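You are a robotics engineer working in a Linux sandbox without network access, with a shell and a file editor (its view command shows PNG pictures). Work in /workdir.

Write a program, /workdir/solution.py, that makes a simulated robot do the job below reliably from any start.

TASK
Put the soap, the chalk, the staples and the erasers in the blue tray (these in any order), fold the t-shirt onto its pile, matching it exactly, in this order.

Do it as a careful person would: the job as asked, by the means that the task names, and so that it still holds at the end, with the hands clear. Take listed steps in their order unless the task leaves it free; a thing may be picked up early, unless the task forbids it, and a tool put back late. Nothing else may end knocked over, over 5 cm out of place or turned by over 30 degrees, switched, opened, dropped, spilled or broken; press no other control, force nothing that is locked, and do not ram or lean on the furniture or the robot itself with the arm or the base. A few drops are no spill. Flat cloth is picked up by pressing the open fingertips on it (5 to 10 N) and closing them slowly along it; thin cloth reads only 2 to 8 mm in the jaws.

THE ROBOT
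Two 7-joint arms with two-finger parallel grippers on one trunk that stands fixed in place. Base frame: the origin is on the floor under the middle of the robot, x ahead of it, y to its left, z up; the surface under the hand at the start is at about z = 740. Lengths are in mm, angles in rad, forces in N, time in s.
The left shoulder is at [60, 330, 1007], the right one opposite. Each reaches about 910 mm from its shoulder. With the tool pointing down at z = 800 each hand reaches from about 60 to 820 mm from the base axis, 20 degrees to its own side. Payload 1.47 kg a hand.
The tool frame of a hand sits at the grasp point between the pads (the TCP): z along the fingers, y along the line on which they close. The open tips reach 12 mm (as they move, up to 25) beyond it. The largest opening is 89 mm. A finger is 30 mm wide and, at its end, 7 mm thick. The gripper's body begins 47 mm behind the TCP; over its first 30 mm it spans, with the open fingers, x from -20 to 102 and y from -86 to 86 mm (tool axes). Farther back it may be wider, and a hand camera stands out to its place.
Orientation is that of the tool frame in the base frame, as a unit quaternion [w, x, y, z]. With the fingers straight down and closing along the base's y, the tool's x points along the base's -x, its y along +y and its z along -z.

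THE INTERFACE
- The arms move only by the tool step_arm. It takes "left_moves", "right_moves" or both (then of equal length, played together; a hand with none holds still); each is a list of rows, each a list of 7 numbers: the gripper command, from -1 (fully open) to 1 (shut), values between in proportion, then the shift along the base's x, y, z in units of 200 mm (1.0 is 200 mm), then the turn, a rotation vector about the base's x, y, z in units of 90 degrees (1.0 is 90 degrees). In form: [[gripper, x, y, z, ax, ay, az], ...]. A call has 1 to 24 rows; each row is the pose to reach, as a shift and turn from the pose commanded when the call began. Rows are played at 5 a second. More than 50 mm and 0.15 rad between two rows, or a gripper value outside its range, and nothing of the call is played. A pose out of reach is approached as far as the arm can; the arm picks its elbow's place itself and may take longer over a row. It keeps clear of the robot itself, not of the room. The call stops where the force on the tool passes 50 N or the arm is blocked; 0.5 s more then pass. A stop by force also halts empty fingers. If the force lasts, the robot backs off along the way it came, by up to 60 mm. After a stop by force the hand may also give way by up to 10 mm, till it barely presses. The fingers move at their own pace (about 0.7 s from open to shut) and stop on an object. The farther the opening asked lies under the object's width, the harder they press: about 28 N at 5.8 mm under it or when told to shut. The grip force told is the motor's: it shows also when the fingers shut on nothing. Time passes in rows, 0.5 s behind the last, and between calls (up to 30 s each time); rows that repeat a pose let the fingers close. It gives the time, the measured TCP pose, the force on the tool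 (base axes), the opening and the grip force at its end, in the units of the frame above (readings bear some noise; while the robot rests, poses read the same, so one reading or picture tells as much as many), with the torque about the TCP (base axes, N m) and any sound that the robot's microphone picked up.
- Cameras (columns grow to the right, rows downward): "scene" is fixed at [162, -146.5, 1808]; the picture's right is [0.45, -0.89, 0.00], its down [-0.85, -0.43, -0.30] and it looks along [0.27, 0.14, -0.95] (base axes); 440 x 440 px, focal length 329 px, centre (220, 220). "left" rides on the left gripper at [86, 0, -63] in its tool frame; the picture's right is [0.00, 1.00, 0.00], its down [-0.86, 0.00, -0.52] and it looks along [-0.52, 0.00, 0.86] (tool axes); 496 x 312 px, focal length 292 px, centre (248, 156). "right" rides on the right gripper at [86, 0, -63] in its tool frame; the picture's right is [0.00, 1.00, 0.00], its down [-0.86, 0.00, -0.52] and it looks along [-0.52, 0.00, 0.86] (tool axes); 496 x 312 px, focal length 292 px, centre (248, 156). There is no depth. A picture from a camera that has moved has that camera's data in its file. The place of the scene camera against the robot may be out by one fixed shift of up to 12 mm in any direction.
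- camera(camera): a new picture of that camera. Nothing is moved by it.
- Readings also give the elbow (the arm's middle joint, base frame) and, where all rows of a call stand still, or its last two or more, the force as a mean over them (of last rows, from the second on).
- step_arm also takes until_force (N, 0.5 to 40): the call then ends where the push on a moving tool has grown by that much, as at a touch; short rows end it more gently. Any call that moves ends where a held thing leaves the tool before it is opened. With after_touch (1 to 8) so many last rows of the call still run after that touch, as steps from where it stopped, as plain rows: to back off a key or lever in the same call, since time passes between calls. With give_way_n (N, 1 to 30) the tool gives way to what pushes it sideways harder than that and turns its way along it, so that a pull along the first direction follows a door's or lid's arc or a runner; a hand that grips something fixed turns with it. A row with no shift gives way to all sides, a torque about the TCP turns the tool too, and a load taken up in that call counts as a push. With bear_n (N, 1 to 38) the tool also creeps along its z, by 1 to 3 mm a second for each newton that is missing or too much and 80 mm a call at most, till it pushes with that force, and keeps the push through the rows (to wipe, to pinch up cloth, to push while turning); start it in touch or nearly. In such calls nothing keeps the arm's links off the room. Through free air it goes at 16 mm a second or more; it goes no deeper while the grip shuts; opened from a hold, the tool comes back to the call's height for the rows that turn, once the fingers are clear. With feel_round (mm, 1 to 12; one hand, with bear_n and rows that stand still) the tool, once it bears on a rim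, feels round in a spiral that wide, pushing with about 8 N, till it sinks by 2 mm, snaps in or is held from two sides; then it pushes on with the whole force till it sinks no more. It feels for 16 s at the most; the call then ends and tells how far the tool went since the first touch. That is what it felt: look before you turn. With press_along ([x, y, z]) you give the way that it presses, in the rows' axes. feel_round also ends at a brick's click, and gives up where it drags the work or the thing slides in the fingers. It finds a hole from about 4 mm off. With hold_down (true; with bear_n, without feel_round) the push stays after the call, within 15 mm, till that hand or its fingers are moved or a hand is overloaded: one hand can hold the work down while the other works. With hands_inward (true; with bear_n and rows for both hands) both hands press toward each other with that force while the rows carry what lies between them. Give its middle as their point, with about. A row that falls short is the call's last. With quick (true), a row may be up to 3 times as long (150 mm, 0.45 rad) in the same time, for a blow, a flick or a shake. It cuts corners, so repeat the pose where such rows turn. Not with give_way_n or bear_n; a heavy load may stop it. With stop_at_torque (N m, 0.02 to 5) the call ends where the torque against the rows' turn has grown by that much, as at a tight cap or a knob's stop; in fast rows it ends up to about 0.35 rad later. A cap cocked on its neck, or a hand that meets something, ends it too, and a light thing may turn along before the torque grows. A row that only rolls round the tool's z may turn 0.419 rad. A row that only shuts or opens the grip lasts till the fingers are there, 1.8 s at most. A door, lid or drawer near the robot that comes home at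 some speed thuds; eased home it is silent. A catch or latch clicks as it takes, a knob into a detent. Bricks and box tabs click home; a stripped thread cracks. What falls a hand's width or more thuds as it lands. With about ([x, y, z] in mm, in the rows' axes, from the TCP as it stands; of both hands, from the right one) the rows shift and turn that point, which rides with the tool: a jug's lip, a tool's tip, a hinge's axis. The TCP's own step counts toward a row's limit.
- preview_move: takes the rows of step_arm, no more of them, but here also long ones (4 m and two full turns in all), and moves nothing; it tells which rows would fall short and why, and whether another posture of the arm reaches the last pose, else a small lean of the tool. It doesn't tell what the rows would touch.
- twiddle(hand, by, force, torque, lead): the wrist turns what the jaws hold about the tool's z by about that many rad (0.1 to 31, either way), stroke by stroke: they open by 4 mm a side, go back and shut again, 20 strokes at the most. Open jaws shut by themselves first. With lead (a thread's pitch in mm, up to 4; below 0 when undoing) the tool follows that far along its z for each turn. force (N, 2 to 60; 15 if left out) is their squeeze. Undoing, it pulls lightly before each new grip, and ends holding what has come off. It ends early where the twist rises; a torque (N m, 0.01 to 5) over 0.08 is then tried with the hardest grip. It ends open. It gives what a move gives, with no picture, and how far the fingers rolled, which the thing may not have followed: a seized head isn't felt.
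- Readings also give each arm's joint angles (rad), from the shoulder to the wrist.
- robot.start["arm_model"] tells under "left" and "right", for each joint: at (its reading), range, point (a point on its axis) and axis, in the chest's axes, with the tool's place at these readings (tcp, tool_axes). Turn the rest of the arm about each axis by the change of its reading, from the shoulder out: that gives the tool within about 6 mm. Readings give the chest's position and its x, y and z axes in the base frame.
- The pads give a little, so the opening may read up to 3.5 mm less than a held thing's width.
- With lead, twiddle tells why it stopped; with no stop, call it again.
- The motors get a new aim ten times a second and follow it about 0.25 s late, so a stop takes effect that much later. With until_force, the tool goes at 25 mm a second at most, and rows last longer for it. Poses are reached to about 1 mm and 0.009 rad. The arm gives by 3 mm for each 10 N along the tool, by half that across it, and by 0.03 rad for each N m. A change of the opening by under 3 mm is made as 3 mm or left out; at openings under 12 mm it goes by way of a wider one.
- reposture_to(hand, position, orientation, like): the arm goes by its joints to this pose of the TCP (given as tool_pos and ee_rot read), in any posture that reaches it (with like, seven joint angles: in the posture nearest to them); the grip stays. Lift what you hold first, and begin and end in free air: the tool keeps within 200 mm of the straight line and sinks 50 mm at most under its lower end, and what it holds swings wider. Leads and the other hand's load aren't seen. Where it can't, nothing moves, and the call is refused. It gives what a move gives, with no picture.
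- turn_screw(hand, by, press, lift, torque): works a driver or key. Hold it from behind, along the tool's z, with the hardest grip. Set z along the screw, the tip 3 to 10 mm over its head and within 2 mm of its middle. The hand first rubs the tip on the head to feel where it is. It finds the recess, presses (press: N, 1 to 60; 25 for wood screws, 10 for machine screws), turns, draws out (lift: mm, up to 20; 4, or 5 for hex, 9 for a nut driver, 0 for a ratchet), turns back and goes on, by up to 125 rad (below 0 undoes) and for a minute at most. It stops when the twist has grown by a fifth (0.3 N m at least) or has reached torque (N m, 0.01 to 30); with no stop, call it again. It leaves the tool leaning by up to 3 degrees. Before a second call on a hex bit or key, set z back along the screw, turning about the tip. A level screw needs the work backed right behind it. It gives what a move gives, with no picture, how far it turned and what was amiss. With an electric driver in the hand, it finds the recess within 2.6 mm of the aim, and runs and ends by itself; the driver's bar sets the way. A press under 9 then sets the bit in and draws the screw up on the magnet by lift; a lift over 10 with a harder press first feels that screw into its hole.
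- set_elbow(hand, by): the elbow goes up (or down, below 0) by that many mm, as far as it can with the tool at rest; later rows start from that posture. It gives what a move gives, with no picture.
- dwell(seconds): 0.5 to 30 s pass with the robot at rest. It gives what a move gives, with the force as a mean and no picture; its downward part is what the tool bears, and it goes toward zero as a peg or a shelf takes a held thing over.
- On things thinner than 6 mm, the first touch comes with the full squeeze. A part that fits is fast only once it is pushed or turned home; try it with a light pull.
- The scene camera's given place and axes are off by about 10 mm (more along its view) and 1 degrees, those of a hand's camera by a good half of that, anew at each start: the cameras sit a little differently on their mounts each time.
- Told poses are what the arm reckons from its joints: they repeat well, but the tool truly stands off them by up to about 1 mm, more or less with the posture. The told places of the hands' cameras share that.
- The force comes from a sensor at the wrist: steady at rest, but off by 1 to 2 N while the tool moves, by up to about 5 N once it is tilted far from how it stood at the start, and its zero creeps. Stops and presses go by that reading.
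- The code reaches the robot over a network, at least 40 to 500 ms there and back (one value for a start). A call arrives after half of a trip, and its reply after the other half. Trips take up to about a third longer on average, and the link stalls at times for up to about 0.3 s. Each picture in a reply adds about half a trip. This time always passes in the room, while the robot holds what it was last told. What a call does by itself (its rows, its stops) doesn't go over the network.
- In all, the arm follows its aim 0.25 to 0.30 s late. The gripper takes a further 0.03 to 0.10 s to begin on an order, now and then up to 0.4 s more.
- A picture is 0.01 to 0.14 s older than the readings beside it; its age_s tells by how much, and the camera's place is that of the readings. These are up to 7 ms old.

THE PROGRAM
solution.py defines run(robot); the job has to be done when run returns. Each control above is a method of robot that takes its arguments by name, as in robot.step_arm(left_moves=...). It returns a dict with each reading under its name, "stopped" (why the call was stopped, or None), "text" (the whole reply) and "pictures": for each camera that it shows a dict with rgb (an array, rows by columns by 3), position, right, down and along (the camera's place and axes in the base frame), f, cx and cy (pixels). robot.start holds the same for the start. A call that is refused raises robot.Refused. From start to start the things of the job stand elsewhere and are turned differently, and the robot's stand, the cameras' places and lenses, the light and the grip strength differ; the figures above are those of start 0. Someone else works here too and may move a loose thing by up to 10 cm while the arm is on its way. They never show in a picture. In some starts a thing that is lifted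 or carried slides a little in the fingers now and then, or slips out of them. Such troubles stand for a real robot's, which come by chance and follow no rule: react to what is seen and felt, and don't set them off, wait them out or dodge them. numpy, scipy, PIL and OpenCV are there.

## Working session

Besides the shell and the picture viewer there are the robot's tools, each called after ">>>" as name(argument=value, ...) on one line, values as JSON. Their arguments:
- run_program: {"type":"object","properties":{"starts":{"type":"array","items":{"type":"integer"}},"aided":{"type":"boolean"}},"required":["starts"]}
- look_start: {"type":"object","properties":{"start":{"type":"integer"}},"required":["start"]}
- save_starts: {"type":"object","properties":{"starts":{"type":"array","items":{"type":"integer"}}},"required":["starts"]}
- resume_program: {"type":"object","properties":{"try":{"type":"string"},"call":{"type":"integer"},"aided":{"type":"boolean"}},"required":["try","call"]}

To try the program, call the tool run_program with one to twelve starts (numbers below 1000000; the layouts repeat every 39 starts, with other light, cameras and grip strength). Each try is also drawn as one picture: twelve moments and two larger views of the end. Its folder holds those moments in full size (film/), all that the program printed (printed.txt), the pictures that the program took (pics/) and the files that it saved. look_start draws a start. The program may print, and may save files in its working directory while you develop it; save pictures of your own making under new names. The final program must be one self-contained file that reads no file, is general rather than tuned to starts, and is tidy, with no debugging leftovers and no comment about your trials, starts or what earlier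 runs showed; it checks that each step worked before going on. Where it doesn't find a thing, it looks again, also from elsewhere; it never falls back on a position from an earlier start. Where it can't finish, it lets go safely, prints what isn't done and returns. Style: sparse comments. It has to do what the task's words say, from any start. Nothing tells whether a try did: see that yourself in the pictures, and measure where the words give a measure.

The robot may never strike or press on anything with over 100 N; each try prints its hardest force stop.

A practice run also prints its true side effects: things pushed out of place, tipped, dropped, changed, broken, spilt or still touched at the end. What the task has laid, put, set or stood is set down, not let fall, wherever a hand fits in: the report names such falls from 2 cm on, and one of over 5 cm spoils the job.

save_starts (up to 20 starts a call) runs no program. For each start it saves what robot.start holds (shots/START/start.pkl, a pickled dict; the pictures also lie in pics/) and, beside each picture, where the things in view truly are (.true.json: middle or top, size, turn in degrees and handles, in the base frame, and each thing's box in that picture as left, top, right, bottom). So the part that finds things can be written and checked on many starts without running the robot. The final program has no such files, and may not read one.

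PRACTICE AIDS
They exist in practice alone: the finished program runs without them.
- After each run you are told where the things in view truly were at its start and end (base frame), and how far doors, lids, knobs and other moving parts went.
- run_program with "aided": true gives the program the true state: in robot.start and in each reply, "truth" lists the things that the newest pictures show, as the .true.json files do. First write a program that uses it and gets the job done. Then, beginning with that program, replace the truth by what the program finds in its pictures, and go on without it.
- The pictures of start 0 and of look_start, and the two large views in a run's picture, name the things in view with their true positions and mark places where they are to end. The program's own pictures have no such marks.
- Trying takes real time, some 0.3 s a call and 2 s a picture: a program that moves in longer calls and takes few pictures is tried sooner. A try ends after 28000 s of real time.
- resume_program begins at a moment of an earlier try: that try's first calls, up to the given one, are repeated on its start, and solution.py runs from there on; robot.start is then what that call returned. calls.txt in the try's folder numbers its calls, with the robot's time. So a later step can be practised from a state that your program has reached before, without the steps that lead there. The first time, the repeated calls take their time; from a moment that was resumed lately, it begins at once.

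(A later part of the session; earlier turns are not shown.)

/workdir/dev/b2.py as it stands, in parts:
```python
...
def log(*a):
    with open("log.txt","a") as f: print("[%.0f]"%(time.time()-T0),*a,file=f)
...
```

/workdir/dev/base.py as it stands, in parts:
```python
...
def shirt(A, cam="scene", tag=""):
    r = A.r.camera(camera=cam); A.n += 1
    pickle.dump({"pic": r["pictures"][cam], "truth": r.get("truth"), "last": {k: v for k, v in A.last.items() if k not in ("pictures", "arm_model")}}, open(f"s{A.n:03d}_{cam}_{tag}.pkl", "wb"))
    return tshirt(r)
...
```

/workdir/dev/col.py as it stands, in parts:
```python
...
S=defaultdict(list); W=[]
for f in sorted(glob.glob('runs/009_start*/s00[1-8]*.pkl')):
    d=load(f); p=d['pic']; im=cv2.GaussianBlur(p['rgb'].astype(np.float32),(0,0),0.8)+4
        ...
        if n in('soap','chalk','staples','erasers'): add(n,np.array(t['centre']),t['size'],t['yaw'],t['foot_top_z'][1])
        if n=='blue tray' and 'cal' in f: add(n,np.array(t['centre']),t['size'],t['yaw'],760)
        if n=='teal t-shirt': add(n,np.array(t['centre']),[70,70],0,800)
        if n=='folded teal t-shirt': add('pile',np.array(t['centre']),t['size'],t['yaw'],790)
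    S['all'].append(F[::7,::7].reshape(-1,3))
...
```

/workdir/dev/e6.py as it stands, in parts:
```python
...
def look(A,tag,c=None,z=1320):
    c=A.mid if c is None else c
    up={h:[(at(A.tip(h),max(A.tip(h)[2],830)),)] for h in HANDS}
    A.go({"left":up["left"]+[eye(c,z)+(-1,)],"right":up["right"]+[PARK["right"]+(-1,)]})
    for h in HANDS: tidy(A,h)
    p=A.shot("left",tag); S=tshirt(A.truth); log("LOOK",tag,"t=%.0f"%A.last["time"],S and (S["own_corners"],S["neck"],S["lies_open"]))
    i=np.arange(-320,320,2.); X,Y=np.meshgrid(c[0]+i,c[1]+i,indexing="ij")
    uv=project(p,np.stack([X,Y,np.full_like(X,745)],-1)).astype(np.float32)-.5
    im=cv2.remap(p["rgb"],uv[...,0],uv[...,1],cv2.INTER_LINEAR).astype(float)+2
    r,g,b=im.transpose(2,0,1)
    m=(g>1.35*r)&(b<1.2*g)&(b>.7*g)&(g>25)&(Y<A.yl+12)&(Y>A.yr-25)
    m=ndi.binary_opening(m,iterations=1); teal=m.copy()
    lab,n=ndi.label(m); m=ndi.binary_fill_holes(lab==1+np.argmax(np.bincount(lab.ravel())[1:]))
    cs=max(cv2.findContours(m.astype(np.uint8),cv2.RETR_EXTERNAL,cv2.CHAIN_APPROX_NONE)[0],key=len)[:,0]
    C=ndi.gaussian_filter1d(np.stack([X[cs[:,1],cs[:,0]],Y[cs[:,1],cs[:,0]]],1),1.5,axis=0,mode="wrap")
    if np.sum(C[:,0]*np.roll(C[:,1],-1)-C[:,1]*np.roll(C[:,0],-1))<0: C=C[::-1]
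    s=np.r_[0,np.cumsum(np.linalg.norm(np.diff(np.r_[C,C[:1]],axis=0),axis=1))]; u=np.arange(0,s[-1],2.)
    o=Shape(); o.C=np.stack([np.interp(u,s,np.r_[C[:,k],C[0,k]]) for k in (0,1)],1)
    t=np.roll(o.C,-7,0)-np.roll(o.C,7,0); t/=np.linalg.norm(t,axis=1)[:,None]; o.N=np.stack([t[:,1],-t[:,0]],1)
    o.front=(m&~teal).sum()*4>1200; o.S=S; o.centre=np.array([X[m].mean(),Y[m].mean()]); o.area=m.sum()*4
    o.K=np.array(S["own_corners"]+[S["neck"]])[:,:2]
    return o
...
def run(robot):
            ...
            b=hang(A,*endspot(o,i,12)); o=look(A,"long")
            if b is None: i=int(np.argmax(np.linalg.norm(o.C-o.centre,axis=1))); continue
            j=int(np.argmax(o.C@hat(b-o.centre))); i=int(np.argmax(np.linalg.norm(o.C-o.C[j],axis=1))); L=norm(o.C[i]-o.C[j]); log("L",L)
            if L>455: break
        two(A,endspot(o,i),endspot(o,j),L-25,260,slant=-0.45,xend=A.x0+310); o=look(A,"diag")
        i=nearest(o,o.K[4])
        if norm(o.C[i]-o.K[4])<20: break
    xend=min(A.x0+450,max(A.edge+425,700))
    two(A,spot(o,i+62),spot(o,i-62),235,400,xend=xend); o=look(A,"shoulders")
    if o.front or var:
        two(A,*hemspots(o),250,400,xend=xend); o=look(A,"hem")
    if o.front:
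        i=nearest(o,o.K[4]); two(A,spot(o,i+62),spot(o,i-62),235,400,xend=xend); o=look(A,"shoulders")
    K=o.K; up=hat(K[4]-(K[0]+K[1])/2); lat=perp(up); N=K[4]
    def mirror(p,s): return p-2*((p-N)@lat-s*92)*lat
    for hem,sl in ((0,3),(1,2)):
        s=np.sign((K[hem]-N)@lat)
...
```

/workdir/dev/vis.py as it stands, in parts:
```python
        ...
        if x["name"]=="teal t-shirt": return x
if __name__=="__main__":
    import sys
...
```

View /workdir/v/c.png

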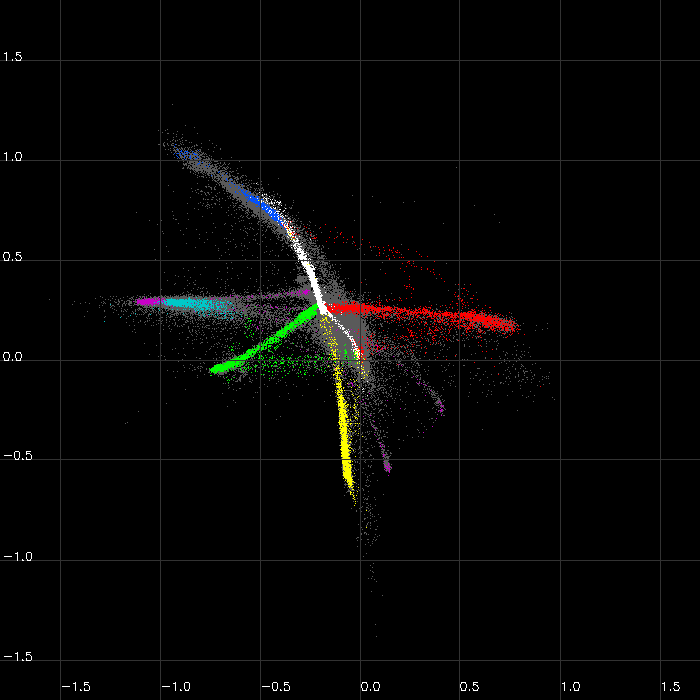

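```bash
mkdir -p /workdir/src; cd /workdir; cat > src/a_head.py <<'E'
"""Puts four boxes into the blue tray, then spreads, folds and stacks the t-shirt.

Lengths are in mm and angles in rad, in the base frame.
"""
import cv2
import numpy as np
from scipy import ndimage as ndi
from scipy.optimize import least_squares
from scipy.spatial.transform import Rotation as Rot

HANDS = ("left", "right")
SIDE = {"left": 1, "right": -1}
SHOULDER = {"left": np.array([60.0, 330, 1007]), "right": np.array([60.0, -330, 1007])}
EASY_POSTURE = [0.2, -0.3, 0, 1.6, 0, 1.3, 0]
TIP = 24.0  # shut fingertips beyond the TCP
WRIST_REACH = 628.0
TABLE = 740.0

BOXES = {"soap": (72, 46, 28), "chalk": (84, 40, 24), "staples": (64, 36, 26), "erasers": (70, 42, 30)}
TRAY = (270, 150, 30)
FOLDED = (229, 189, 21)
PILE_TOP = TABLE + 50


class Failed(Exception):
    """A step that could not be done."""


# ---------------------------------------------------------------- geometry

def wrap(a):
    return (a + np.pi) % (2 * np.pi) - np.pi


def nearest_half_turn(a, ref):
    return ref + wrap(2 * (a - ref)) / 2


def at(xy, z):
    return np.array([xy[0], xy[1], z], float)


def unit(a):
    return np.array([np.cos(a), np.sin(a)])


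def angle(v):
    return float(np.arctan2(v[1], v[0]))


def norm(v):
    return float(np.linalg.norm(v))


def hat(v):
    return np.asarray(v, float) / max(norm(v), 1e-9)


def perp(v):
    return np.array([-v[1], v[0]])


def cuboid(centre, yaw, size, foot):
    u = unit(yaw)
    return np.array([at(centre + i * u * size[0] / 2 + j * perp(u) * size[1] / 2, foot + k * size[2])
                     for k in (0, 1) for i, j in ((1, 1), (-1, 1), (-1, -1), (1, -1))])


E
cat > src/c_see.py <<'E'
# ---------------------------------------------------------------- seeing

def remount(picture, mount):
    """The picture with its camera's place corrected by a small shift and turn in the camera's axes."""
    axes = np.array([picture["right"], picture["down"], picture["along"]], float).T
    turned = axes @ Rot.from_rotvec(mount[3:]).as_matrix()
    return dict(picture, position=picture["position"] + axes @ mount[:3],
                right=turned[:, 0], down=turned[:, 1], along=turned[:, 2])


def project(picture, points):
    d = np.asarray(points, float) - picture["position"]
    depth = np.maximum(d @ picture["along"], 1.0)
    return np.stack([picture["cx"] + picture["f"] * (d @ picture["right"]) / depth,
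                     picture["cy"] + picture["f"] * (d @ picture["down"]) / depth], -1)


def disc(radius):
    n = 2 * int(round(radius)) + 1
    return cv2.getStructuringElement(cv2.MORPH_ELLIPSE, (n, n))


class TopView:
    """A picture laid onto a level plane, with colours taken relative to the table's wood."""

    def __init__(self, picture, centre, half, z=TABLE + 5, step=2.0):
        self.picture, self.z, self.step = picture, z, step
        half = np.broadcast_to(half, 2)
        self.origin = np.asarray(centre[:2], float) - half
        self.xy = self.origin + step * np.stack(np.meshgrid(*[np.arange(2 * h / step) for h in half], indexing="ij"), -1)
        rgb = cv2.GaussianBlur(picture["rgb"].astype(np.float32), (0, 0), 0.7) + 4
        r, g, b = np.log(rgb).transpose(2, 0, 1)
        tone = np.dstack([r - g, b - g, g])
        wood = (r - g > 0.1) & (r - g < 0.5) & (b - g < -0.15) & (b - g > -0.6) & (g > 3.8)
        tone -= np.median(tone[wood], axis=0) if wood.sum() > 2000 else np.float32([0.22, -0.34, 4.7])
        fingers = (tone[..., 2] < -0.8) & (tone[..., 0] > -0.33) & (tone[..., 1] < 0.5)
        fingers[:int(0.62 * len(fingers))] = False
        clear = ~ndi.binary_dilation(ndi.binary_opening(fingers, disc(4)), iterations=2)
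        uv = project(picture, np.dstack([self.xy, np.full(self.xy.shape[:2], z)])).astype(np.float32) - 0.5
        self.seen = cv2.remap(clear.astype(np.uint8), uv, None, cv2.INTER_NEAREST) > 0
        self.red, self.blue, self.light = cv2.remap(tone, uv, None, cv2.INTER_LINEAR).transpose(2, 0, 1)

    def colour(self, name):
        r, b, light = self.red, self.blue, self.light
        return self.seen & {
            "wood": lambda: (abs(r) < 0.1) & (abs(b) < 0.13) & (light > -0.9),
            "teal": lambda: (r < -0.42) & (b > -0.2 * r - 0.02) & (b < 0.48),
            "orange": lambda: (r > 0.04) & (b < -0.12) & (r - b > 0.4),
            "white": lambda: (r > -0.32) & (r < -0.09) & (b > 0.14) & (b < 0.45) & (light > -0.2),
            "blue": lambda: (b > 0.55) & (r < -0.25),
            "soap": lambda: (r < -0.3) & (b < 0.12),
            "chalk": lambda: (b < -0.2) & (r < 0.0) & (r > -0.3),
            "staples": lambda: (r > 0.2) & (b > 0.0),
        }[name]()

    def onto(self, points):
        """Where points in space appear on the plane."""
        eye = self.picture["position"]
        d = np.asarray(points, float) - eye
        return eye[:2] + d[..., :2] * (self.z - eye[2]) / d[..., 2:]

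    def raised(self, xy, z):
        """Where something that appears at xy lies if its height is z."""
        eye = self.picture["position"]
        return eye[:2] + (xy - eye[:2]) * (z - eye[2]) / (self.z - eye[2])

    def area_of(self, corners):
        cells = np.round((self.onto(corners) - self.origin)[:, ::-1] / self.step).astype(np.int32)
        return cv2.fillConvexPoly(np.zeros(self.seen.shape, np.uint8), cv2.convexHull(cells), 1) > 0

    def blobs(self, mask, least, gap=0.0):
        """Connected parts of at least so many square mm, largest first."""
        mask = mask.astype(np.uint8)
        if gap:
            mask = cv2.morphologyEx(mask, cv2.MORPH_CLOSE, disc(gap / 2 / self.step))
        labels, _ = ndi.label(cv2.morphologyEx(mask, cv2.MORPH_OPEN, disc(max(1, 2 / self.step))))
        areas = np.bincount(labels.ravel())[1:] * self.step ** 2
        return [labels == i + 1 for i in np.argsort(-areas) if areas[i] >= least]

    def is_cut(self, blob):
        return bool((ndi.binary_dilation(blob, iterations=2) & ~ndi.binary_erosion(self.seen)).any())


class Solid:
    """The block of a given size whose outline best fits a blob."""

    WAYS = np.array([unit(a) for a in np.arange(32) * np.pi / 16]).T

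    def __init__(self, view, blob, size, foot):
        points = view.xy[blob]
        extent = (points @ self.WAYS).max(0) + view.step / 2
        _, (w, h), degrees = cv2.minAreaRect(points.astype(np.float32))
        guess = [*view.raised(points.mean(0), foot + size[2] / 2), np.radians(degrees + (90 if h > w else 0))]

        def misfit(q):
            return (view.onto(cuboid(q[:2], q[2], size, foot)) @ self.WAYS).max(0) - extent

        fit = least_squares(misfit, guess, loss="soft_l1", f_scale=2.0, x_scale=[1, 1, 0.02])
        self.centre, self.yaw = fit.x[:2], nearest_half_turn(fit.x[2], 0.0)
        self.size, self.foot, self.error = size, foot, float(np.sqrt(np.mean(fit.fun ** 2)))
        self.axis = unit(self.yaw)

    def corners(self, margin=0.0):
        size = (self.size[0] + 2 * margin, self.size[1] + 2 * margin, self.size[2])
        return cuboid(self.centre, self.yaw, size, self.foot)

    def local(self, points):
        return (np.asarray(points)[..., :2] - self.centre) @ np.array([self.axis, perp(self.axis)]).T


def find_box(view, name):
    """The box of that name, lying on any of its faces, or None."""
    a, b, c = BOXES[name]
    found = []
    for blob in view.blobs(view.colour("white" if name == "erasers" else name), 500, gap=14):
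        if blob.sum() * view.step ** 2 > 9000 or view.is_cut(blob):
            continue
        if name == "erasers" and (view.blue[ndi.binary_fill_holes(blob)] > 0.42).mean() < 0.02:
            continue
        for size, doubt in (((a, b, c), 0.0), ((a, c, b), 0.7), ((b, c, a), 1.0)):
            box = Solid(view, blob, size, TABLE)
            found.append((box.error + doubt, box))
    error, box = min(found, key=lambda f: f[0], default=(np.inf, None))
    return box if error < 5.5 else None


def find_tray(view):
    for blob in view.blobs(view.colour("blue"), 15000, gap=8):
        tray = Solid(view, blob, TRAY, TABLE)
        if tray.error < 7 and not view.is_cut(blob):
            return tray
    return None


def find_print(view, cloth):
    """The middle of the printed sun and the way from the hills to it (toward the collar), or None."""
    suns = view.blobs(view.colour("white") & cloth, 500)
    hills = view.colour("orange") & cloth
    if not suns or hills.sum() * view.step ** 2 < 900:
        return None
    sun = view.xy[suns[0]].mean(0)
    return sun, hat(sun - view.xy[hills].mean(0))


def find_pile(view):
    """The stack of folded shirts, its axis pointing to the collars, or None."""
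    for blob in view.blobs(view.colour("teal") | view.colour("orange"), 25000, gap=8):
        blob = ndi.binary_fill_holes(blob)
        pile = Solid(view, blob, (FOLDED[0] + 6, FOLDED[1] + 2, 30), PILE_TOP - 34)
        mark = find_print(view, blob)
        if mark and pile.error < 11 and not view.is_cut(blob):
            pile.axis = pile.axis * np.sign(pile.axis @ mark[1])
            pile.yaw = angle(pile.axis)
            return pile
    return None


def find_table_edge(view):
    """The x of the table's front edge, or None."""
    wood = ndi.binary_opening(view.colour("wood"), disc(3))
    first = wood.argmax(0)
    columns = [j for j, i in enumerate(first) if i > 4 and view.seen[i - 4, j]]
    return float(np.median(view.xy[first[columns], 0, 0])) if len(columns) > 20 else None


def fit_mount(sightings):
    """How the hand's camera sits off its told place, from things seen in several pictures.

    A sighting is (name, picture, the thing's middle as that picture alone gives it).
    """
    names = sorted({name for name, _, _ in sightings})
    pixels = [project(picture, point) for _, picture, point in sightings]
    spread = np.array([4.0] * 3 + [0.007] * 3)

    def misfit(q):
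        places = dict(zip(names, q[6:].reshape(-1, 2)))
        errors = [project(remount(picture, q[:6] * spread), at(places[name], point[2])) - pixel
                  for (name, picture, point), pixel in zip(sightings, pixels)]
        return np.concatenate([np.ravel(errors) / 0.4, q[:6] / 2])

    guess = [np.mean([point[:2] for n, _, point in sightings if n == name], axis=0) for name in names]
    q = np.concatenate([np.zeros(6), np.ravel(guess)])
    for loss in ("soft_l1", "cauchy"):
        q = least_squares(misfit, q, loss=loss, f_scale=2.0).x
    return q[:6] * spread


E
cat > dev/t1.py <<'E'
import glob,pickle,sys,numpy as np
exec(open('src/a_head.py').read()+open('src/c_see.py').read())
load=lambda f:pickle.load(open(f,'rb'))
E0=[];E1=[]
for d in sorted(glob.glob('runs/009_start*')):
    D=[load(f) for f in sorted(glob.glob(d+'/s*_left_cal*.pkl'))]
    if len(D)<3: continue
    T={}
    for x in D[::-1]:
        for t in x['truth']:
            if t['name']!='folded teal t-shirt' or t['centre'][2]>770: T[t['name']]=t
    S=[]
    for x in D:
        v=TopView(x['pic'],(500,200),(350,650),z=755,step=1.5)
        for n in BOXES:
            b=find_box(v,n)
            if b: S.append((n,x['pic'],at(b.centre,TABLE+b.size[2]/2))); E0.append(norm(b.centre-T[n]['centre'][:2]))
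    m=fit_mount(S); out=[]
    for x in D+[load(f) for f in glob.glob(d+'/s*_left_soap.pkl')][:1]:
        v=TopView(remount(x['pic'],m),(500,200),(350,650),z=755,step=1.5)
        for n in BOXES:
            b=find_box(v,n)
            if b: E1.append(norm(b.centre-T[n]['centre'][:2]))
        for n,b in (('blue tray',find_tray(v)),('folded teal t-shirt',find_pile(v))):
            if b and n in T: out.append((n[:4],(b.centre-T[n]['centre'][:2]).round().tolist(),round(np.degrees(wrap(2*(b.yaw-np.radians(T[n]['yaw']+90)))/2),1),round(b.error,1)))
        if x is D[0]: out.append(find_table_edge(v))
    print(d[-7:],len(S),m[:3].round(1),np.degrees(m[3:]).round(2),'e0 %.1f e1 %.1f'%(np.mean(E0[-len(S):]),np.mean(E1[-len(S):])),str(out).replace('np.float64',''))
print(np.percentile(E0,[50,90,100]),np.percentile(E1,[50,90,100]))
E
time python3 dev/t1.py
```

```text
_start0 8 [ 1.  -5.3  4.6] [ 0.38 -0.03  0.25] e0 9.2 e1 2.8 [294.0]
_start1 6 [-3.3 -0.5 -6.5] [ 0.6  -0.26  0.36] e0 7.8 e1 3.2 [199.5]
start14 7 [0.3 3.6 0.1] [-0.22 -0.43 -0.  ] e0 8.2 e1 2.0 [537.0]
start18 7 [-2.8  2.9 13.4] [0.01 0.87 1.26] e0 5.2 e1 2.8 [247.5]
start23 8 [-1.5 -2.2 -0.2] [ 0.11 -0.14  0.27] e0 4.4 e1 2.6 [294.0]
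start29 8 [-6.  -3.   8.6] [-0.12  0.11  0.33] e0 7.1 e1 3.0 [247.5]
_start3 9 [2.4 2.1 8.8] [ 0.57 -0.36 -0.13] e0 5.4 e1 2.9 [343.5]
start36 7 [1.3 1.2 5.8] [-0.35  0.06 -0.06] e0 4.5 e1 1.8 [246.0]
_start6 7 [-2.4  3.8  3.3] [-0.16  0.27  0.39] e0 4.6 e1 4.1 [247.5]
_start7 9 [ 3.2 -0.3 11.7] [-0.16 -0.42 -0.33] e0 3.2 e1 2.3 [294.0]
[ 5.27821285 10.29685056 13.56267003] [2.23936202 4.83091159 8.43131565]
real	0m15.107s
user	0m17.741s
sys	0m0.588s
```

```bash
cd /workdir; cat > dev/t2.py <<'E'
import glob,pickle,sys,numpy as np
exec(open('src/a_head.py').read()+open('src/c_see.py').read())
load=lambda f:pickle.load(open(f,'rb'))
ims=[]
for f in sys.argv[1:]:
    v=TopView(load(f)['pic'],(450,220),(320,560),z=755,step=2)
    im=np.zeros(v.seen.shape+(3,),np.uint8); im[v.seen]=60
    for n,c in dict(wood=(60,100,140),teal=(160,160,0),orange=(0,140,255),white=(255,255,255),blue=(255,60,0),soap=(0,255,0),chalk=(0,255,255),staples=(0,0,255)).items(): im[v.colour(n)]=c
    ims.append(im[::-1,::-1])
    for n,sz,ft in (('blue',TRAY,740),('teal',(235,191,30),756)):
        for b in v.blobs(v.colour(n),15000,8): s=Solid(v,b,sz,ft); print(f[9:17],n,s.centre.round(),round(s.error,1),v.is_cut(b),end=' | ')
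    print()
cv2.imwrite('v/c.png',np.vstack([np.hstack(ims[i:i+3]) for i in range(0,len(ims),3)]))
E
python3 dev/t2.py runs/009_start{0,14,7,3,36,19}/s001*pkl
```

```text
start0/s blue [ 505. -134.] 7.2 False | start0/s teal [527. 556.] 21.4 False | start0/s teal [581. 207.] 45.3 False | 
start14/ blue [ 418. -126.] 14.3 True | start14/ teal [413. 549.] 26.5 True | start14/ teal [500. 203.] 46.1 False | 
start7/s blue [ 512. -191.] 7.4 True | start7/s teal [536. 510.] 20.7 False | start7/s teal [592. 172.] 42.1 False | 
start3/s blue [ 563. -175.] 7.5 True | start3/s teal [568. 498.] 21.2 False | start3/s teal [637. 151.] 44.7 True | 
start36/ blue [ 473. -208.] 19.8 True | start36/ teal [494. 469.] 20.1 False | start36/ teal [557. 126.] 46.8 False | 
start19/ blue [529. -79.] 8.5 False | start19/ teal [581. 602.] 27.7 True | start19/ teal [636. 256.] 47.0 False | 
```

View /workdir/v/c.png

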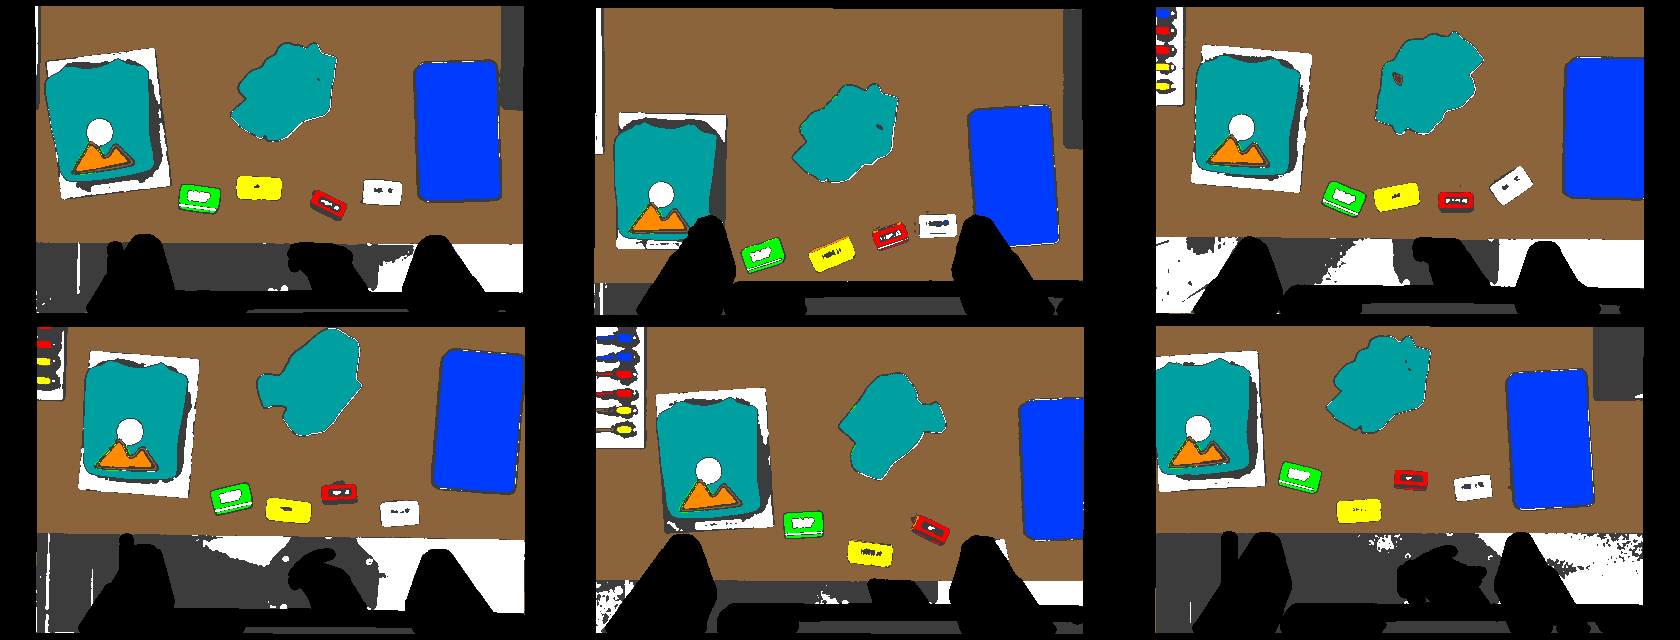

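```bash
cd /workdir; python3 - <<'E'
s=open('src/c_see.py').read()
s=s.replace("def __init__(self, view, blob, size, foot):","def __init__(self, view, blob, size, foot, rounded=0.0):")
s=s.replace("""        def misfit(q):
            return (view.onto(cuboid(q[:2], q[2], size, foot)) @ self.WAYS).max(0) - extent
""","""        core = (size[0] - 2 * rounded, size[1] - 2 * rounded, size[2])

        def misfit(q):
            return (view.onto(cuboid(q[:2], q[2], core, foot)) @ self.WAYS).max(0) + rounded - extent
""")
s=s.replace("Solid(view, blob, TRAY, TABLE)","Solid(view, blob, TRAY, TABLE, rounded=12)")
s=s.replace("Solid(view, blob, (FOLDED[0] + 6, FOLDED[1] + 2, 30), PILE_TOP - 34)","Solid(view, blob, (FOLDED[0] + 4, FOLDED[1], 15), PILE_TOP - 22, rounded=35)")
s=s.replace('''    """The x of the table's front edge, or None."""
    wood = ndi.binary_opening(view.colour("wood"), disc(3))
    first = wood.argmax(0)
    columns = [j for j, i in enumerate(first) if i > 4 and view.seen[i - 4, j]]
    return float(np.median(view.xy[first[columns], 0, 0])) if len(columns) > 20 else None
''','''    """The least x at which the table is seen."""
    wood = view.blobs(view.colour("wood"), 0)[0]
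    first = view.xy[wood.argmax(0)[wood.any(0)], 0]
    return float(np.percentile(view.raised(first, TABLE)[:, 0], 12))
''')
open('src/c_see.py','w').write(s)
E
python3 dev/t1.py | cut -c1-330; python3 - <<'E'
import pickle
for s in (0,7,3,18):
    print([(t['centre'],t['size'],t['yaw']) for t in pickle.load(open(f'/workdir/runs/009_start{s}/s002_left_cal1.pkl','rb'))['truth'] if 'folded' in t['name']])
E
cat > src/d_outline.py <<'E'
class Outline:
    """The shirt as it lies: its rim every 2 mm anticlockwise, the outward normals and its print."""

    def __init__(self, view, cloth):
        self.view, self.cloth = view, cloth
        self.points = view.xy[cloth]
        self.centre, self.area = self.points.mean(0), cloth.sum() * view.step ** 2
        cells = max(cv2.findContours(cloth.astype(np.uint8), cv2.RETR_EXTERNAL, cv2.CHAIN_APPROX_NONE)[0], key=len)[:, 0]
        rim = ndi.gaussian_filter1d(view.xy[cells[:, 1], cells[:, 0]], 1.5, axis=0, mode="wrap")
        if np.sum(rim[:, 0] * np.roll(rim[:, 1], -1) - rim[:, 1] * np.roll(rim[:, 0], -1)) < 0:
            rim = rim[::-1]
        rim = np.vstack([rim, rim[:1]])
        length = np.r_[0, np.cumsum(np.linalg.norm(np.diff(rim, axis=0), axis=1))]
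        self.rim = np.stack([np.interp(np.arange(0, length[-1], 2.0), length, rim[:, k]) for k in (0, 1)], 1)
        way = np.roll(self.rim, -7, 0) - np.roll(self.rim, 7, 0)
        self.normal = np.stack([way[:, 1], -way[:, 0]], 1) / np.linalg.norm(way, axis=1)[:, None]
        self.mark = find_print(view, cloth)
        self.face_up = (view.colour("orange") & cloth).sum() * view.step ** 2 > 500

    def point(self, i):
        return self.rim[i % len(self.rim)]

    def farthest(self, p):
        return int(np.argmax(np.linalg.norm(self.rim - p, axis=1)))

    def closest(self, p):
        return int(np.argmin(np.linalg.norm(self.rim - p, axis=1)))


def find_shirt(view, pile):
    teal = view.colour("teal") | view.colour("orange")
    if pile:
        teal &= ~view.area_of(cuboid(pile.centre, pile.yaw, (FOLDED[0] + 36, FOLDED[1] + 26, 42), PILE_TOP - 42))
    blobs = view.blobs(teal, 9000, gap=6)
    return Outline(view, ndi.binary_fill_holes(blobs[0])) if blobs else None


E
cat > dev/t3.py <<'E'
import glob,pickle,sys,numpy as np
exec(open('src/a_head.py').read()+open('src/c_see.py').read()+open('src/d_outline.py').read())
load=lambda f:pickle.load(open(f,'rb'))
class P: pass
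def pile_of(d):
    s=int(d.split('start')[1]); 
    for f in glob.glob(f'shots/{s%39}/pics/*.true.json')+glob.glob(f'shots/{s%39}/*.true.json'):
        import json; J=json.load(open(f)); J=J if isinstance(J,list) else next(v for v in J.values() if isinstance(v,list))
        for t in J:
            if t['name']=='folded teal t-shirt': p=P(); p.centre=np.array(t['centre'][:2]); p.yaw=np.radians(t['yaw']+90); return p
def states(pat):
    for f in sorted(glob.glob(pat)):
        d=load(f); p=d['pic']; c=p["position"]+p["along"]*(745-p["position"][2])/p["along"][2]
        o=find_shirt(TopView(p,c,340),pile_of(f.split('/')[1])); S=[x for x in d['truth'] or [] if x['name']=='teal t-shirt']
        if o and S: o.K=np.array(S[0]['own_corners']+[S[0]['neck']])[:,:2]; o.f=f; yield o
if __name__=='__main__':
    L=[o for k in ('diag','hem','shoulders','side','long') for o in states(f'runs/00[89]_*/s*_left_{k}.pkl')]
    out=[dict(f=o.f,rim=o.rim,K=o.K,face=o.face_up) for o in L]; pickle.dump(out,open('v/outlines.pk','wb')); print(len(L))
    im=np.zeros((900,1600,3),np.uint8); k=0
    for o in L:
        i=o.closest(o.K[4])
        if norm(o.rim[i]-o.K[4])>22 or not('diag' in o.f or 'hem' in o.f): continue
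        e=hat(o.point(i+25)-o.point(i-25)); R=np.array([e,perp(e)]); Q=(np.array([o.point(j) for j in range(i-100,i+100)])-o.rim[i])@R.T
        off=np.array([100+200*(k%8),30+150*(k//8)]); k+=1
        cv2.polylines(im,[(Q*.62+off).astype(np.int32)],False,(0,255,0)); cv2.circle(im,tuple(off),2,(0,0,255),-1); cv2.putText(im,o.f[7]+o.f.split('start')[1][:-4].replace('_left',''),tuple(off-[60,15]),0,.4,(255,255,255))
    cv2.imwrite('v/c.png',im[:150*((k+7)//8)])
E
python3 dev/t3.py
```

```text
_start0 8 [ 1.  -5.3  4.6] [ 0.38 -0.03  0.25] e0 9.2 e1 2.8 [('blue', [-5.0, 0.0], (-2.0), 4.6), ('fold', [2.0, -5.0], (-0.1), 6.9), 286.7085751696785]
_start1 6 [-3.3 -0.5 -6.5] [ 0.6  -0.26  0.36] e0 7.8 e1 3.2 [('fold', [2.0, -5.0], (-1.0), 6.8), 193.01731705418473]
start14 7 [0.3 3.6 0.1] [-0.22 -0.43 -0.  ] e0 8.2 e1 2.0 [191.50261765134107]
start18 7 [-2.8  2.9 13.4] [0.01 0.87 1.26] e0 5.2 e1 2.8 [('blue', [-7.0, -0.0], (1.0), 4.5), ('fold', [3.0, -14.0], (2.0), 9.9), 236.01639981914616, ('fold', [0.0, -10.0], (2.0), 8.8)]
start23 8 [-1.5 -2.2 -0.2] [ 0.11 -0.14  0.27] e0 4.4 e1 2.6 [('blue', [0.0, 3.0], (0.0), 3.8), ('fold', [-5.0, 2.0], (-3.4), 7.6), 288.3456854317554, ('fold', [-7.0, 1.0], (-2.2), 8.0)]
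start29 8 [-6.  -3.   8.6] [-0.12  0.11  0.33] e0 7.1 e1 3.0 [238.97170203992792]
_start3 9 [2.4 2.1 8.8] [ 0.57 -0.36 -0.13] e0 5.4 e1 2.9 [('fold', [-0.0, -7.0], (0.9), 7.2), 336.12279635322193, ('fold', [-2.0, -6.0], (2.0), 8.7)]
start36 7 [1.3 1.2 5.8] [-0.35  0.06 -0.06] e0 4.5 e1 1.8 [('fold', [-3.0, 1.0], (-3.4), 7.0), 239.15326513352952, ('fold', [-3.0, 1.0], (0.4), 6.4)]
_start6 7 [-2.4  3.8  3.3] [-0.16  0.27  0.39] e0 4.6 e1 4.1 [('blue', [-5.0, 1.0], (1.5), 4.4), ('fold', [-3.0, -5.0], (-4.0), 9.0), 237.68649398934423]
_start7 9 [ 3.2 -0.3 11.7] [-0.16 -0.42 -0.33] e0 3.2 e1 2.3 [('fold', [-6.0, -9.0], (2.0), 7.9), 289.8646239826977, ('fold', [-6.0, -9.0], (3.0), 8.7)]
[ 5.27821285 10.29685056 13.56267003] [2.23936202 4.83091159 8.43131565]
[([534.0, 561.0, 779.0], [189.0, 229.0, 21.0], -81.0)]
[([535.0, 517.0, 779.0], [189.0, 229.0, 21.0], -93.0), ([545.0, 516.0, 758.0], [189.0, 229.0, 21.0], -96.0)]
[([565.0, 502.0, 779.0], [189.0, 229.0, 21.0], -92.0)]
[([453.0, 547.0, 779.0], [189.0, 229.0, 21.0], -92.0), ([463.0, 547.0, 758.0], [189.0, 229.0, 21.0], -95.0)]
112
```

View /workdir/v/c.png

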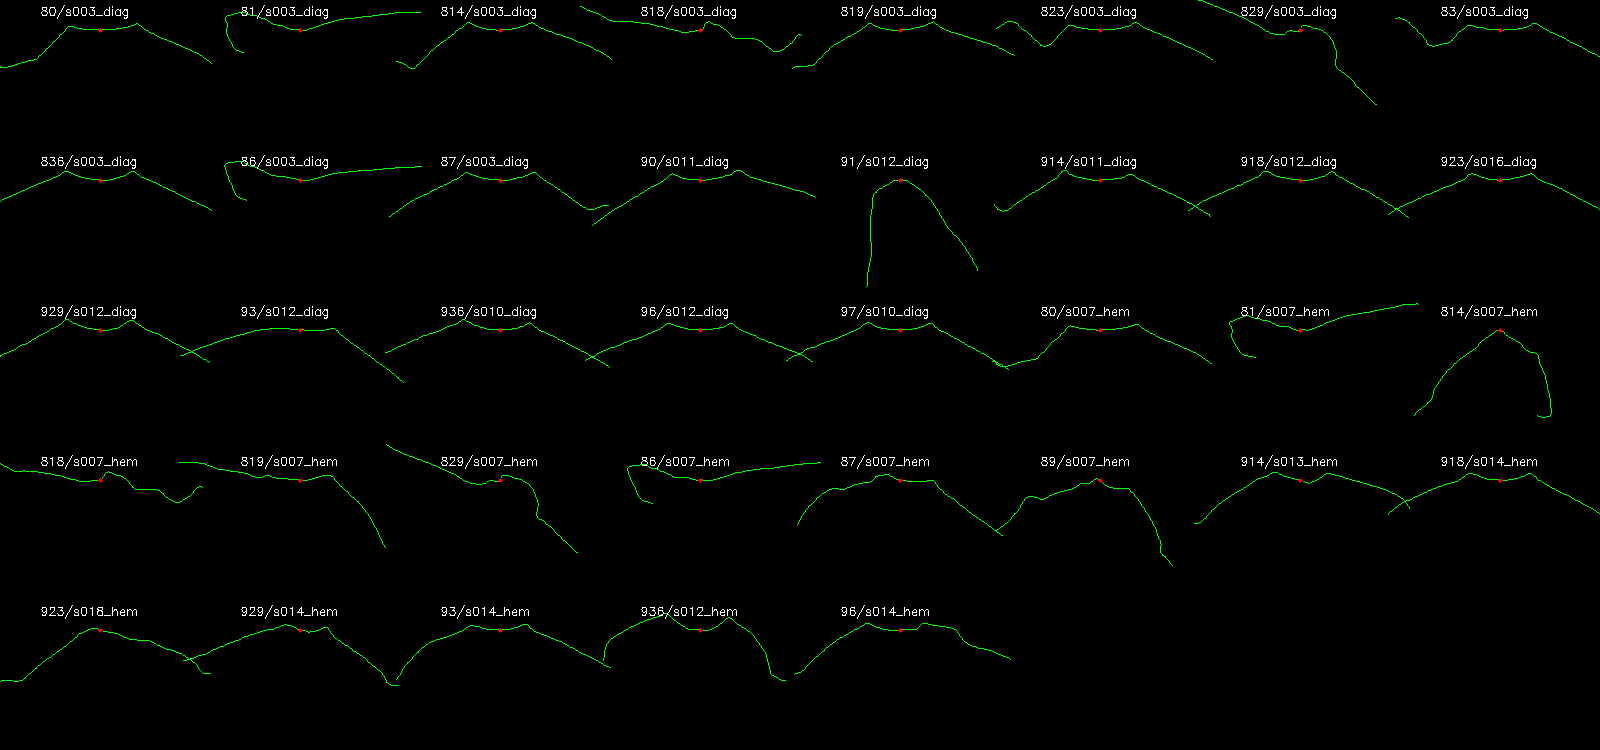

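```bash
cd /workdir; cat > dev/t4.py <<'E'
import pickle,numpy as np
exec(open('src/a_head.py').read())
L=pickle.load(open('v/outlines.pk','rb'))
def collar_errors(rim,n=48):
    half=np.array([(0,0),(18,-1.5),(36,-6),(53,-13),(160,43)],float)
    s=np.r_[0,np.cumsum(np.linalg.norm(np.diff(half,axis=0),axis=1))]
    k=np.arange(-n,n+1); z=np.sign(k)*np.interp(2*abs(k),s,half[:,0])+1j*np.interp(2*abs(k),s,half[:,1])
    w=np.where(abs(k)<36,1,.35); w=w/w.sum(); z=z-w@z
    P=(rim[:,0]+1j*rim[:,1])[(np.arange(len(rim))[:,None]+k)%len(rim)]; P=P-(P@w)[:,None]
    return np.sqrt(np.maximum(abs(P)**2@w+abs(z)**2@w-2*abs((P*z.conj())@w),0))
for o in L:
    e=collar_errors(o['rim']); d=np.linalg.norm(o['rim']-o['K'][4],axis=1); i=e.argmin()
    t=e[d<25].min() if (d<25).any() else 0
    if 'long' in o['f'] and e[i]>3.2: continue
    if e[i]<3.5 or 'diag' in o['f']: print(o['f'][7]+o['f'].split('start')[1][:-4].replace('_left',''),'T%.1f F%.1f d%.0f'%(t,e[d>45].min(),d[i]),end=' | ')
E
python3 dev/t4.py
```

```text
80/s003_diag T3.0 F4.1 d10 | 81/s003_diag T7.0 F4.3 d228 | 814/s003_diag T1.6 F3.3 d10 | 818/s003_diag T4.7 F4.2 d141 | 819/s003_diag T1.6 F3.7 d4 | 823/s003_diag T2.2 F4.3 d8 | 829/s003_diag T8.7 F1.5 d286 | 83/s003_diag T2.1 F3.9 d6 | 836/s003_diag T1.0 F4.4 d4 | 86/s003_diag T6.3 F2.7 d271 | 87/s003_diag T1.0 F4.2 d3 | 89/s003_diag T0.0 F4.2 d177 | 90/s011_diag T0.9 F3.9 d10 | 91/s012_diag T17.4 F3.8 d101 | 914/s011_diag T1.7 F4.2 d12 | 918/s012_diag T1.2 F3.7 d4 | 923/s014_diag T0.0 F3.1 d254 | 923/s016_diag T3.1 F3.9 d2 | 929/s012_diag T2.2 F4.0 d4 | 93/s012_diag T4.5 F4.2 d344 | 936/s010_diag T1.0 F3.4 d6 | 96/s012_diag T1.9 F3.9 d6 | 97/s010_diag T1.7 F3.9 d4 | 80/s007_hem T3.1 F4.1 d10 | 829/s007_hem T7.5 F3.0 d101 | 836/s007_hem T0.0 F3.5 d102 | 86/s007_hem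 T6.3 F3.0 d271 | 87/s007_hem T7.4 F2.9 d236 | 89/s007_hem T10.4 F3.1 d333 | 914/s013_hem T2.8 F3.7 d10 | 918/s014_hem T2.7 F4.1 d2 | 96/s014_hem T1.8 F2.7 d7 | 90/s012_shoulders T1.6 F4.0 d13 | 936/s011_shoulders T2.8 F4.4 d6 | 936/s013_shoulders T0.0 F3.1 d84 | 96/s013_shoulders T2.5 F3.3 d4 | 96/s015_shoulders T0.0 F3.1 d182 | 80/s005_side T3.0 F4.0 d9 | 814/s005_side T1.6 F3.1 d11 | 819/s005_side T1.0 F4.0 d5 | 823/s005_side T1.2 F4.1 d6 | 829/s005_side T7.9 F3.0 d102 | 83/s005_side T9.9 F3.5 d93 | 836/s005_side T0.8 F4.4 d5 | 86/s005_side T6.3 F3.0 d271 | 87/s005_side T7.5 F2.8 d236 | 89/s005_side T0.0 F3.4 d73 | 90/s014_side T2.2 F3.7 d14 | 90/s016_side T2.8 F3.4 d13 | 923/s022_side T14.1 F3.5 d214 | 929/s016_side T10.3 F3.3 d166 | 93/s016_side T4.5 F3.4 d314 | 93/s018_side T5.5 F3.2 d317 | 936/s015_side T0.0 F3.3 d118 | 936/s017_side T0.0 F3.2 d117 | 96/s017_side T0.0 F3.0 d175 | 96/s019_side T0.0 F2.9 d184 | 90/s009_long T0.0 F3.1 d96 | 91/s009_long T2.0 F3.8 d12 | 93/s010_long T4.5 F3.2 d79 | 
```

```bash
cd /workdir; cat > dev/t4.py <<'E'
import pickle,numpy as np
exec(open('src/a_head.py').read())
L=pickle.load(open('v/outlines.pk','rb'))
def feats(rim):
    z=rim[:,0]+1j*rim[:,1]; i=np.arange(len(z))[:,None]; k=np.arange(21,33)[None]
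    P=lambda j:z[j%len(z)]
    a,b=P(i-k),P(i+k); c=(b-a); e=c/abs(c)
    F=[abs(c)]+[((P(i+j*k//2)-a)/e).imag for j in (-1,0,1)]
    for n in (8,30): F+=[np.degrees(np.angle((P(i+k+n)-b)/e)),-np.degrees(np.angle((a-P(i-k-n))/e))]
    return np.stack(F,-1)
mu=np.array([104,9,12.5,9,31,31,29,29.]); sd=np.array([6,2.5,3,2.5,8,8,9,9.]); G=[]
for o in L:
    F=feats(o['rim']); E=np.sqrt((((F-mu)/sd)**2).mean(-1)); e=E.min(1); d=np.linalg.norm(o['rim']-o['K'][4],axis=1); i=e.argmin()
    t=e[d<25].min() if (d<25).any() else 0
    if d[i]<25 and e[i]<1.3: G.append(F[i,E[i].argmin()])
    if e[i]<1.7 or ('diag' in o['f'] and t<3): print(o['f'][7]+o['f'].split('start')[1][:-4].replace('_left',''),'T%.1f F%.1f'%(t,e[d>45].min()),end=' | ')
print(); print(np.mean(G,0).round(1),np.std(G,0).round(1))
E
python3 dev/t4.py
```

```text
80/s003_diag T1.0 F2.3 | 814/s003_diag T0.5 F2.6 | 818/s003_diag T2.2 F1.7 | 819/s003_diag T0.4 F2.3 | 823/s003_diag T0.6 F2.7 | 829/s003_diag T4.3 F0.7 | 83/s003_diag T0.6 F2.7 | 836/s003_diag T0.4 F2.5 | 86/s003_diag T3.4 F1.2 | 87/s003_diag T0.3 F2.5 | 89/s003_diag T0.0 F2.5 | 90/s011_diag T0.3 F2.2 | 914/s011_diag T0.4 F2.7 | 918/s012_diag T0.3 F2.4 | 923/s014_diag T0.0 F2.5 | 923/s016_diag T0.8 F2.5 | 929/s012_diag T0.5 F2.7 | 93/s012_diag T2.2 F2.6 | 936/s010_diag T0.4 F2.5 | 96/s012_diag T0.5 F2.3 | 97/s010_diag T0.4 F2.2 | 80/s007_hem T1.0 F2.2 | 818/s007_hem T2.2 F1.7 | 86/s007_hem T3.5 F1.2 | 89/s007_hem T3.6 F1.3 | 914/s013_hem T1.1 F2.7 | 918/s014_hem T0.6 F2.6 | 93/s014_hem T1.4 F2.7 | 936/s012_hem T1.5 F1.9 | 96/s014_hem T1.0 F1.8 | 90/s012_shoulders T0.5 F2.4 | 936/s011_shoulders T1.5 F2.5 | 96/s013_shoulders T1.0 F1.9 | 80/s005_side T0.9 F2.3 | 814/s005_side T0.3 F2.0 | 819/s005_side T0.2 F2.4 | 823/s005_side T0.4 F2.4 | 836/s005_side T0.3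 F2.6 | 86/s005_side T3.5 F1.2 | 87/s005_side T2.0 F1.7 | 89/s005_side T0.0 F1.7 | 90/s014_side T0.7 F1.9 | 90/s016_side T0.9 F1.9 | 918/s016_side T1.5 F2.6 | 93/s016_side T1.2 F2.2 | 90/s009_long T0.0 F1.2 | 91/s009_long T0.8 F1.0 | 918/s009_long T4.1 F1.7 | 93/s010_long T2.5 F1.6 | 96/s010_long T5.3 F1.4 | 
[102.7   8.4  11.5   8.4  31.1  29.9  27.1  30. ] [4.2 1.8 2.2 1.4 5.4 4.  4.4 6.4]
```

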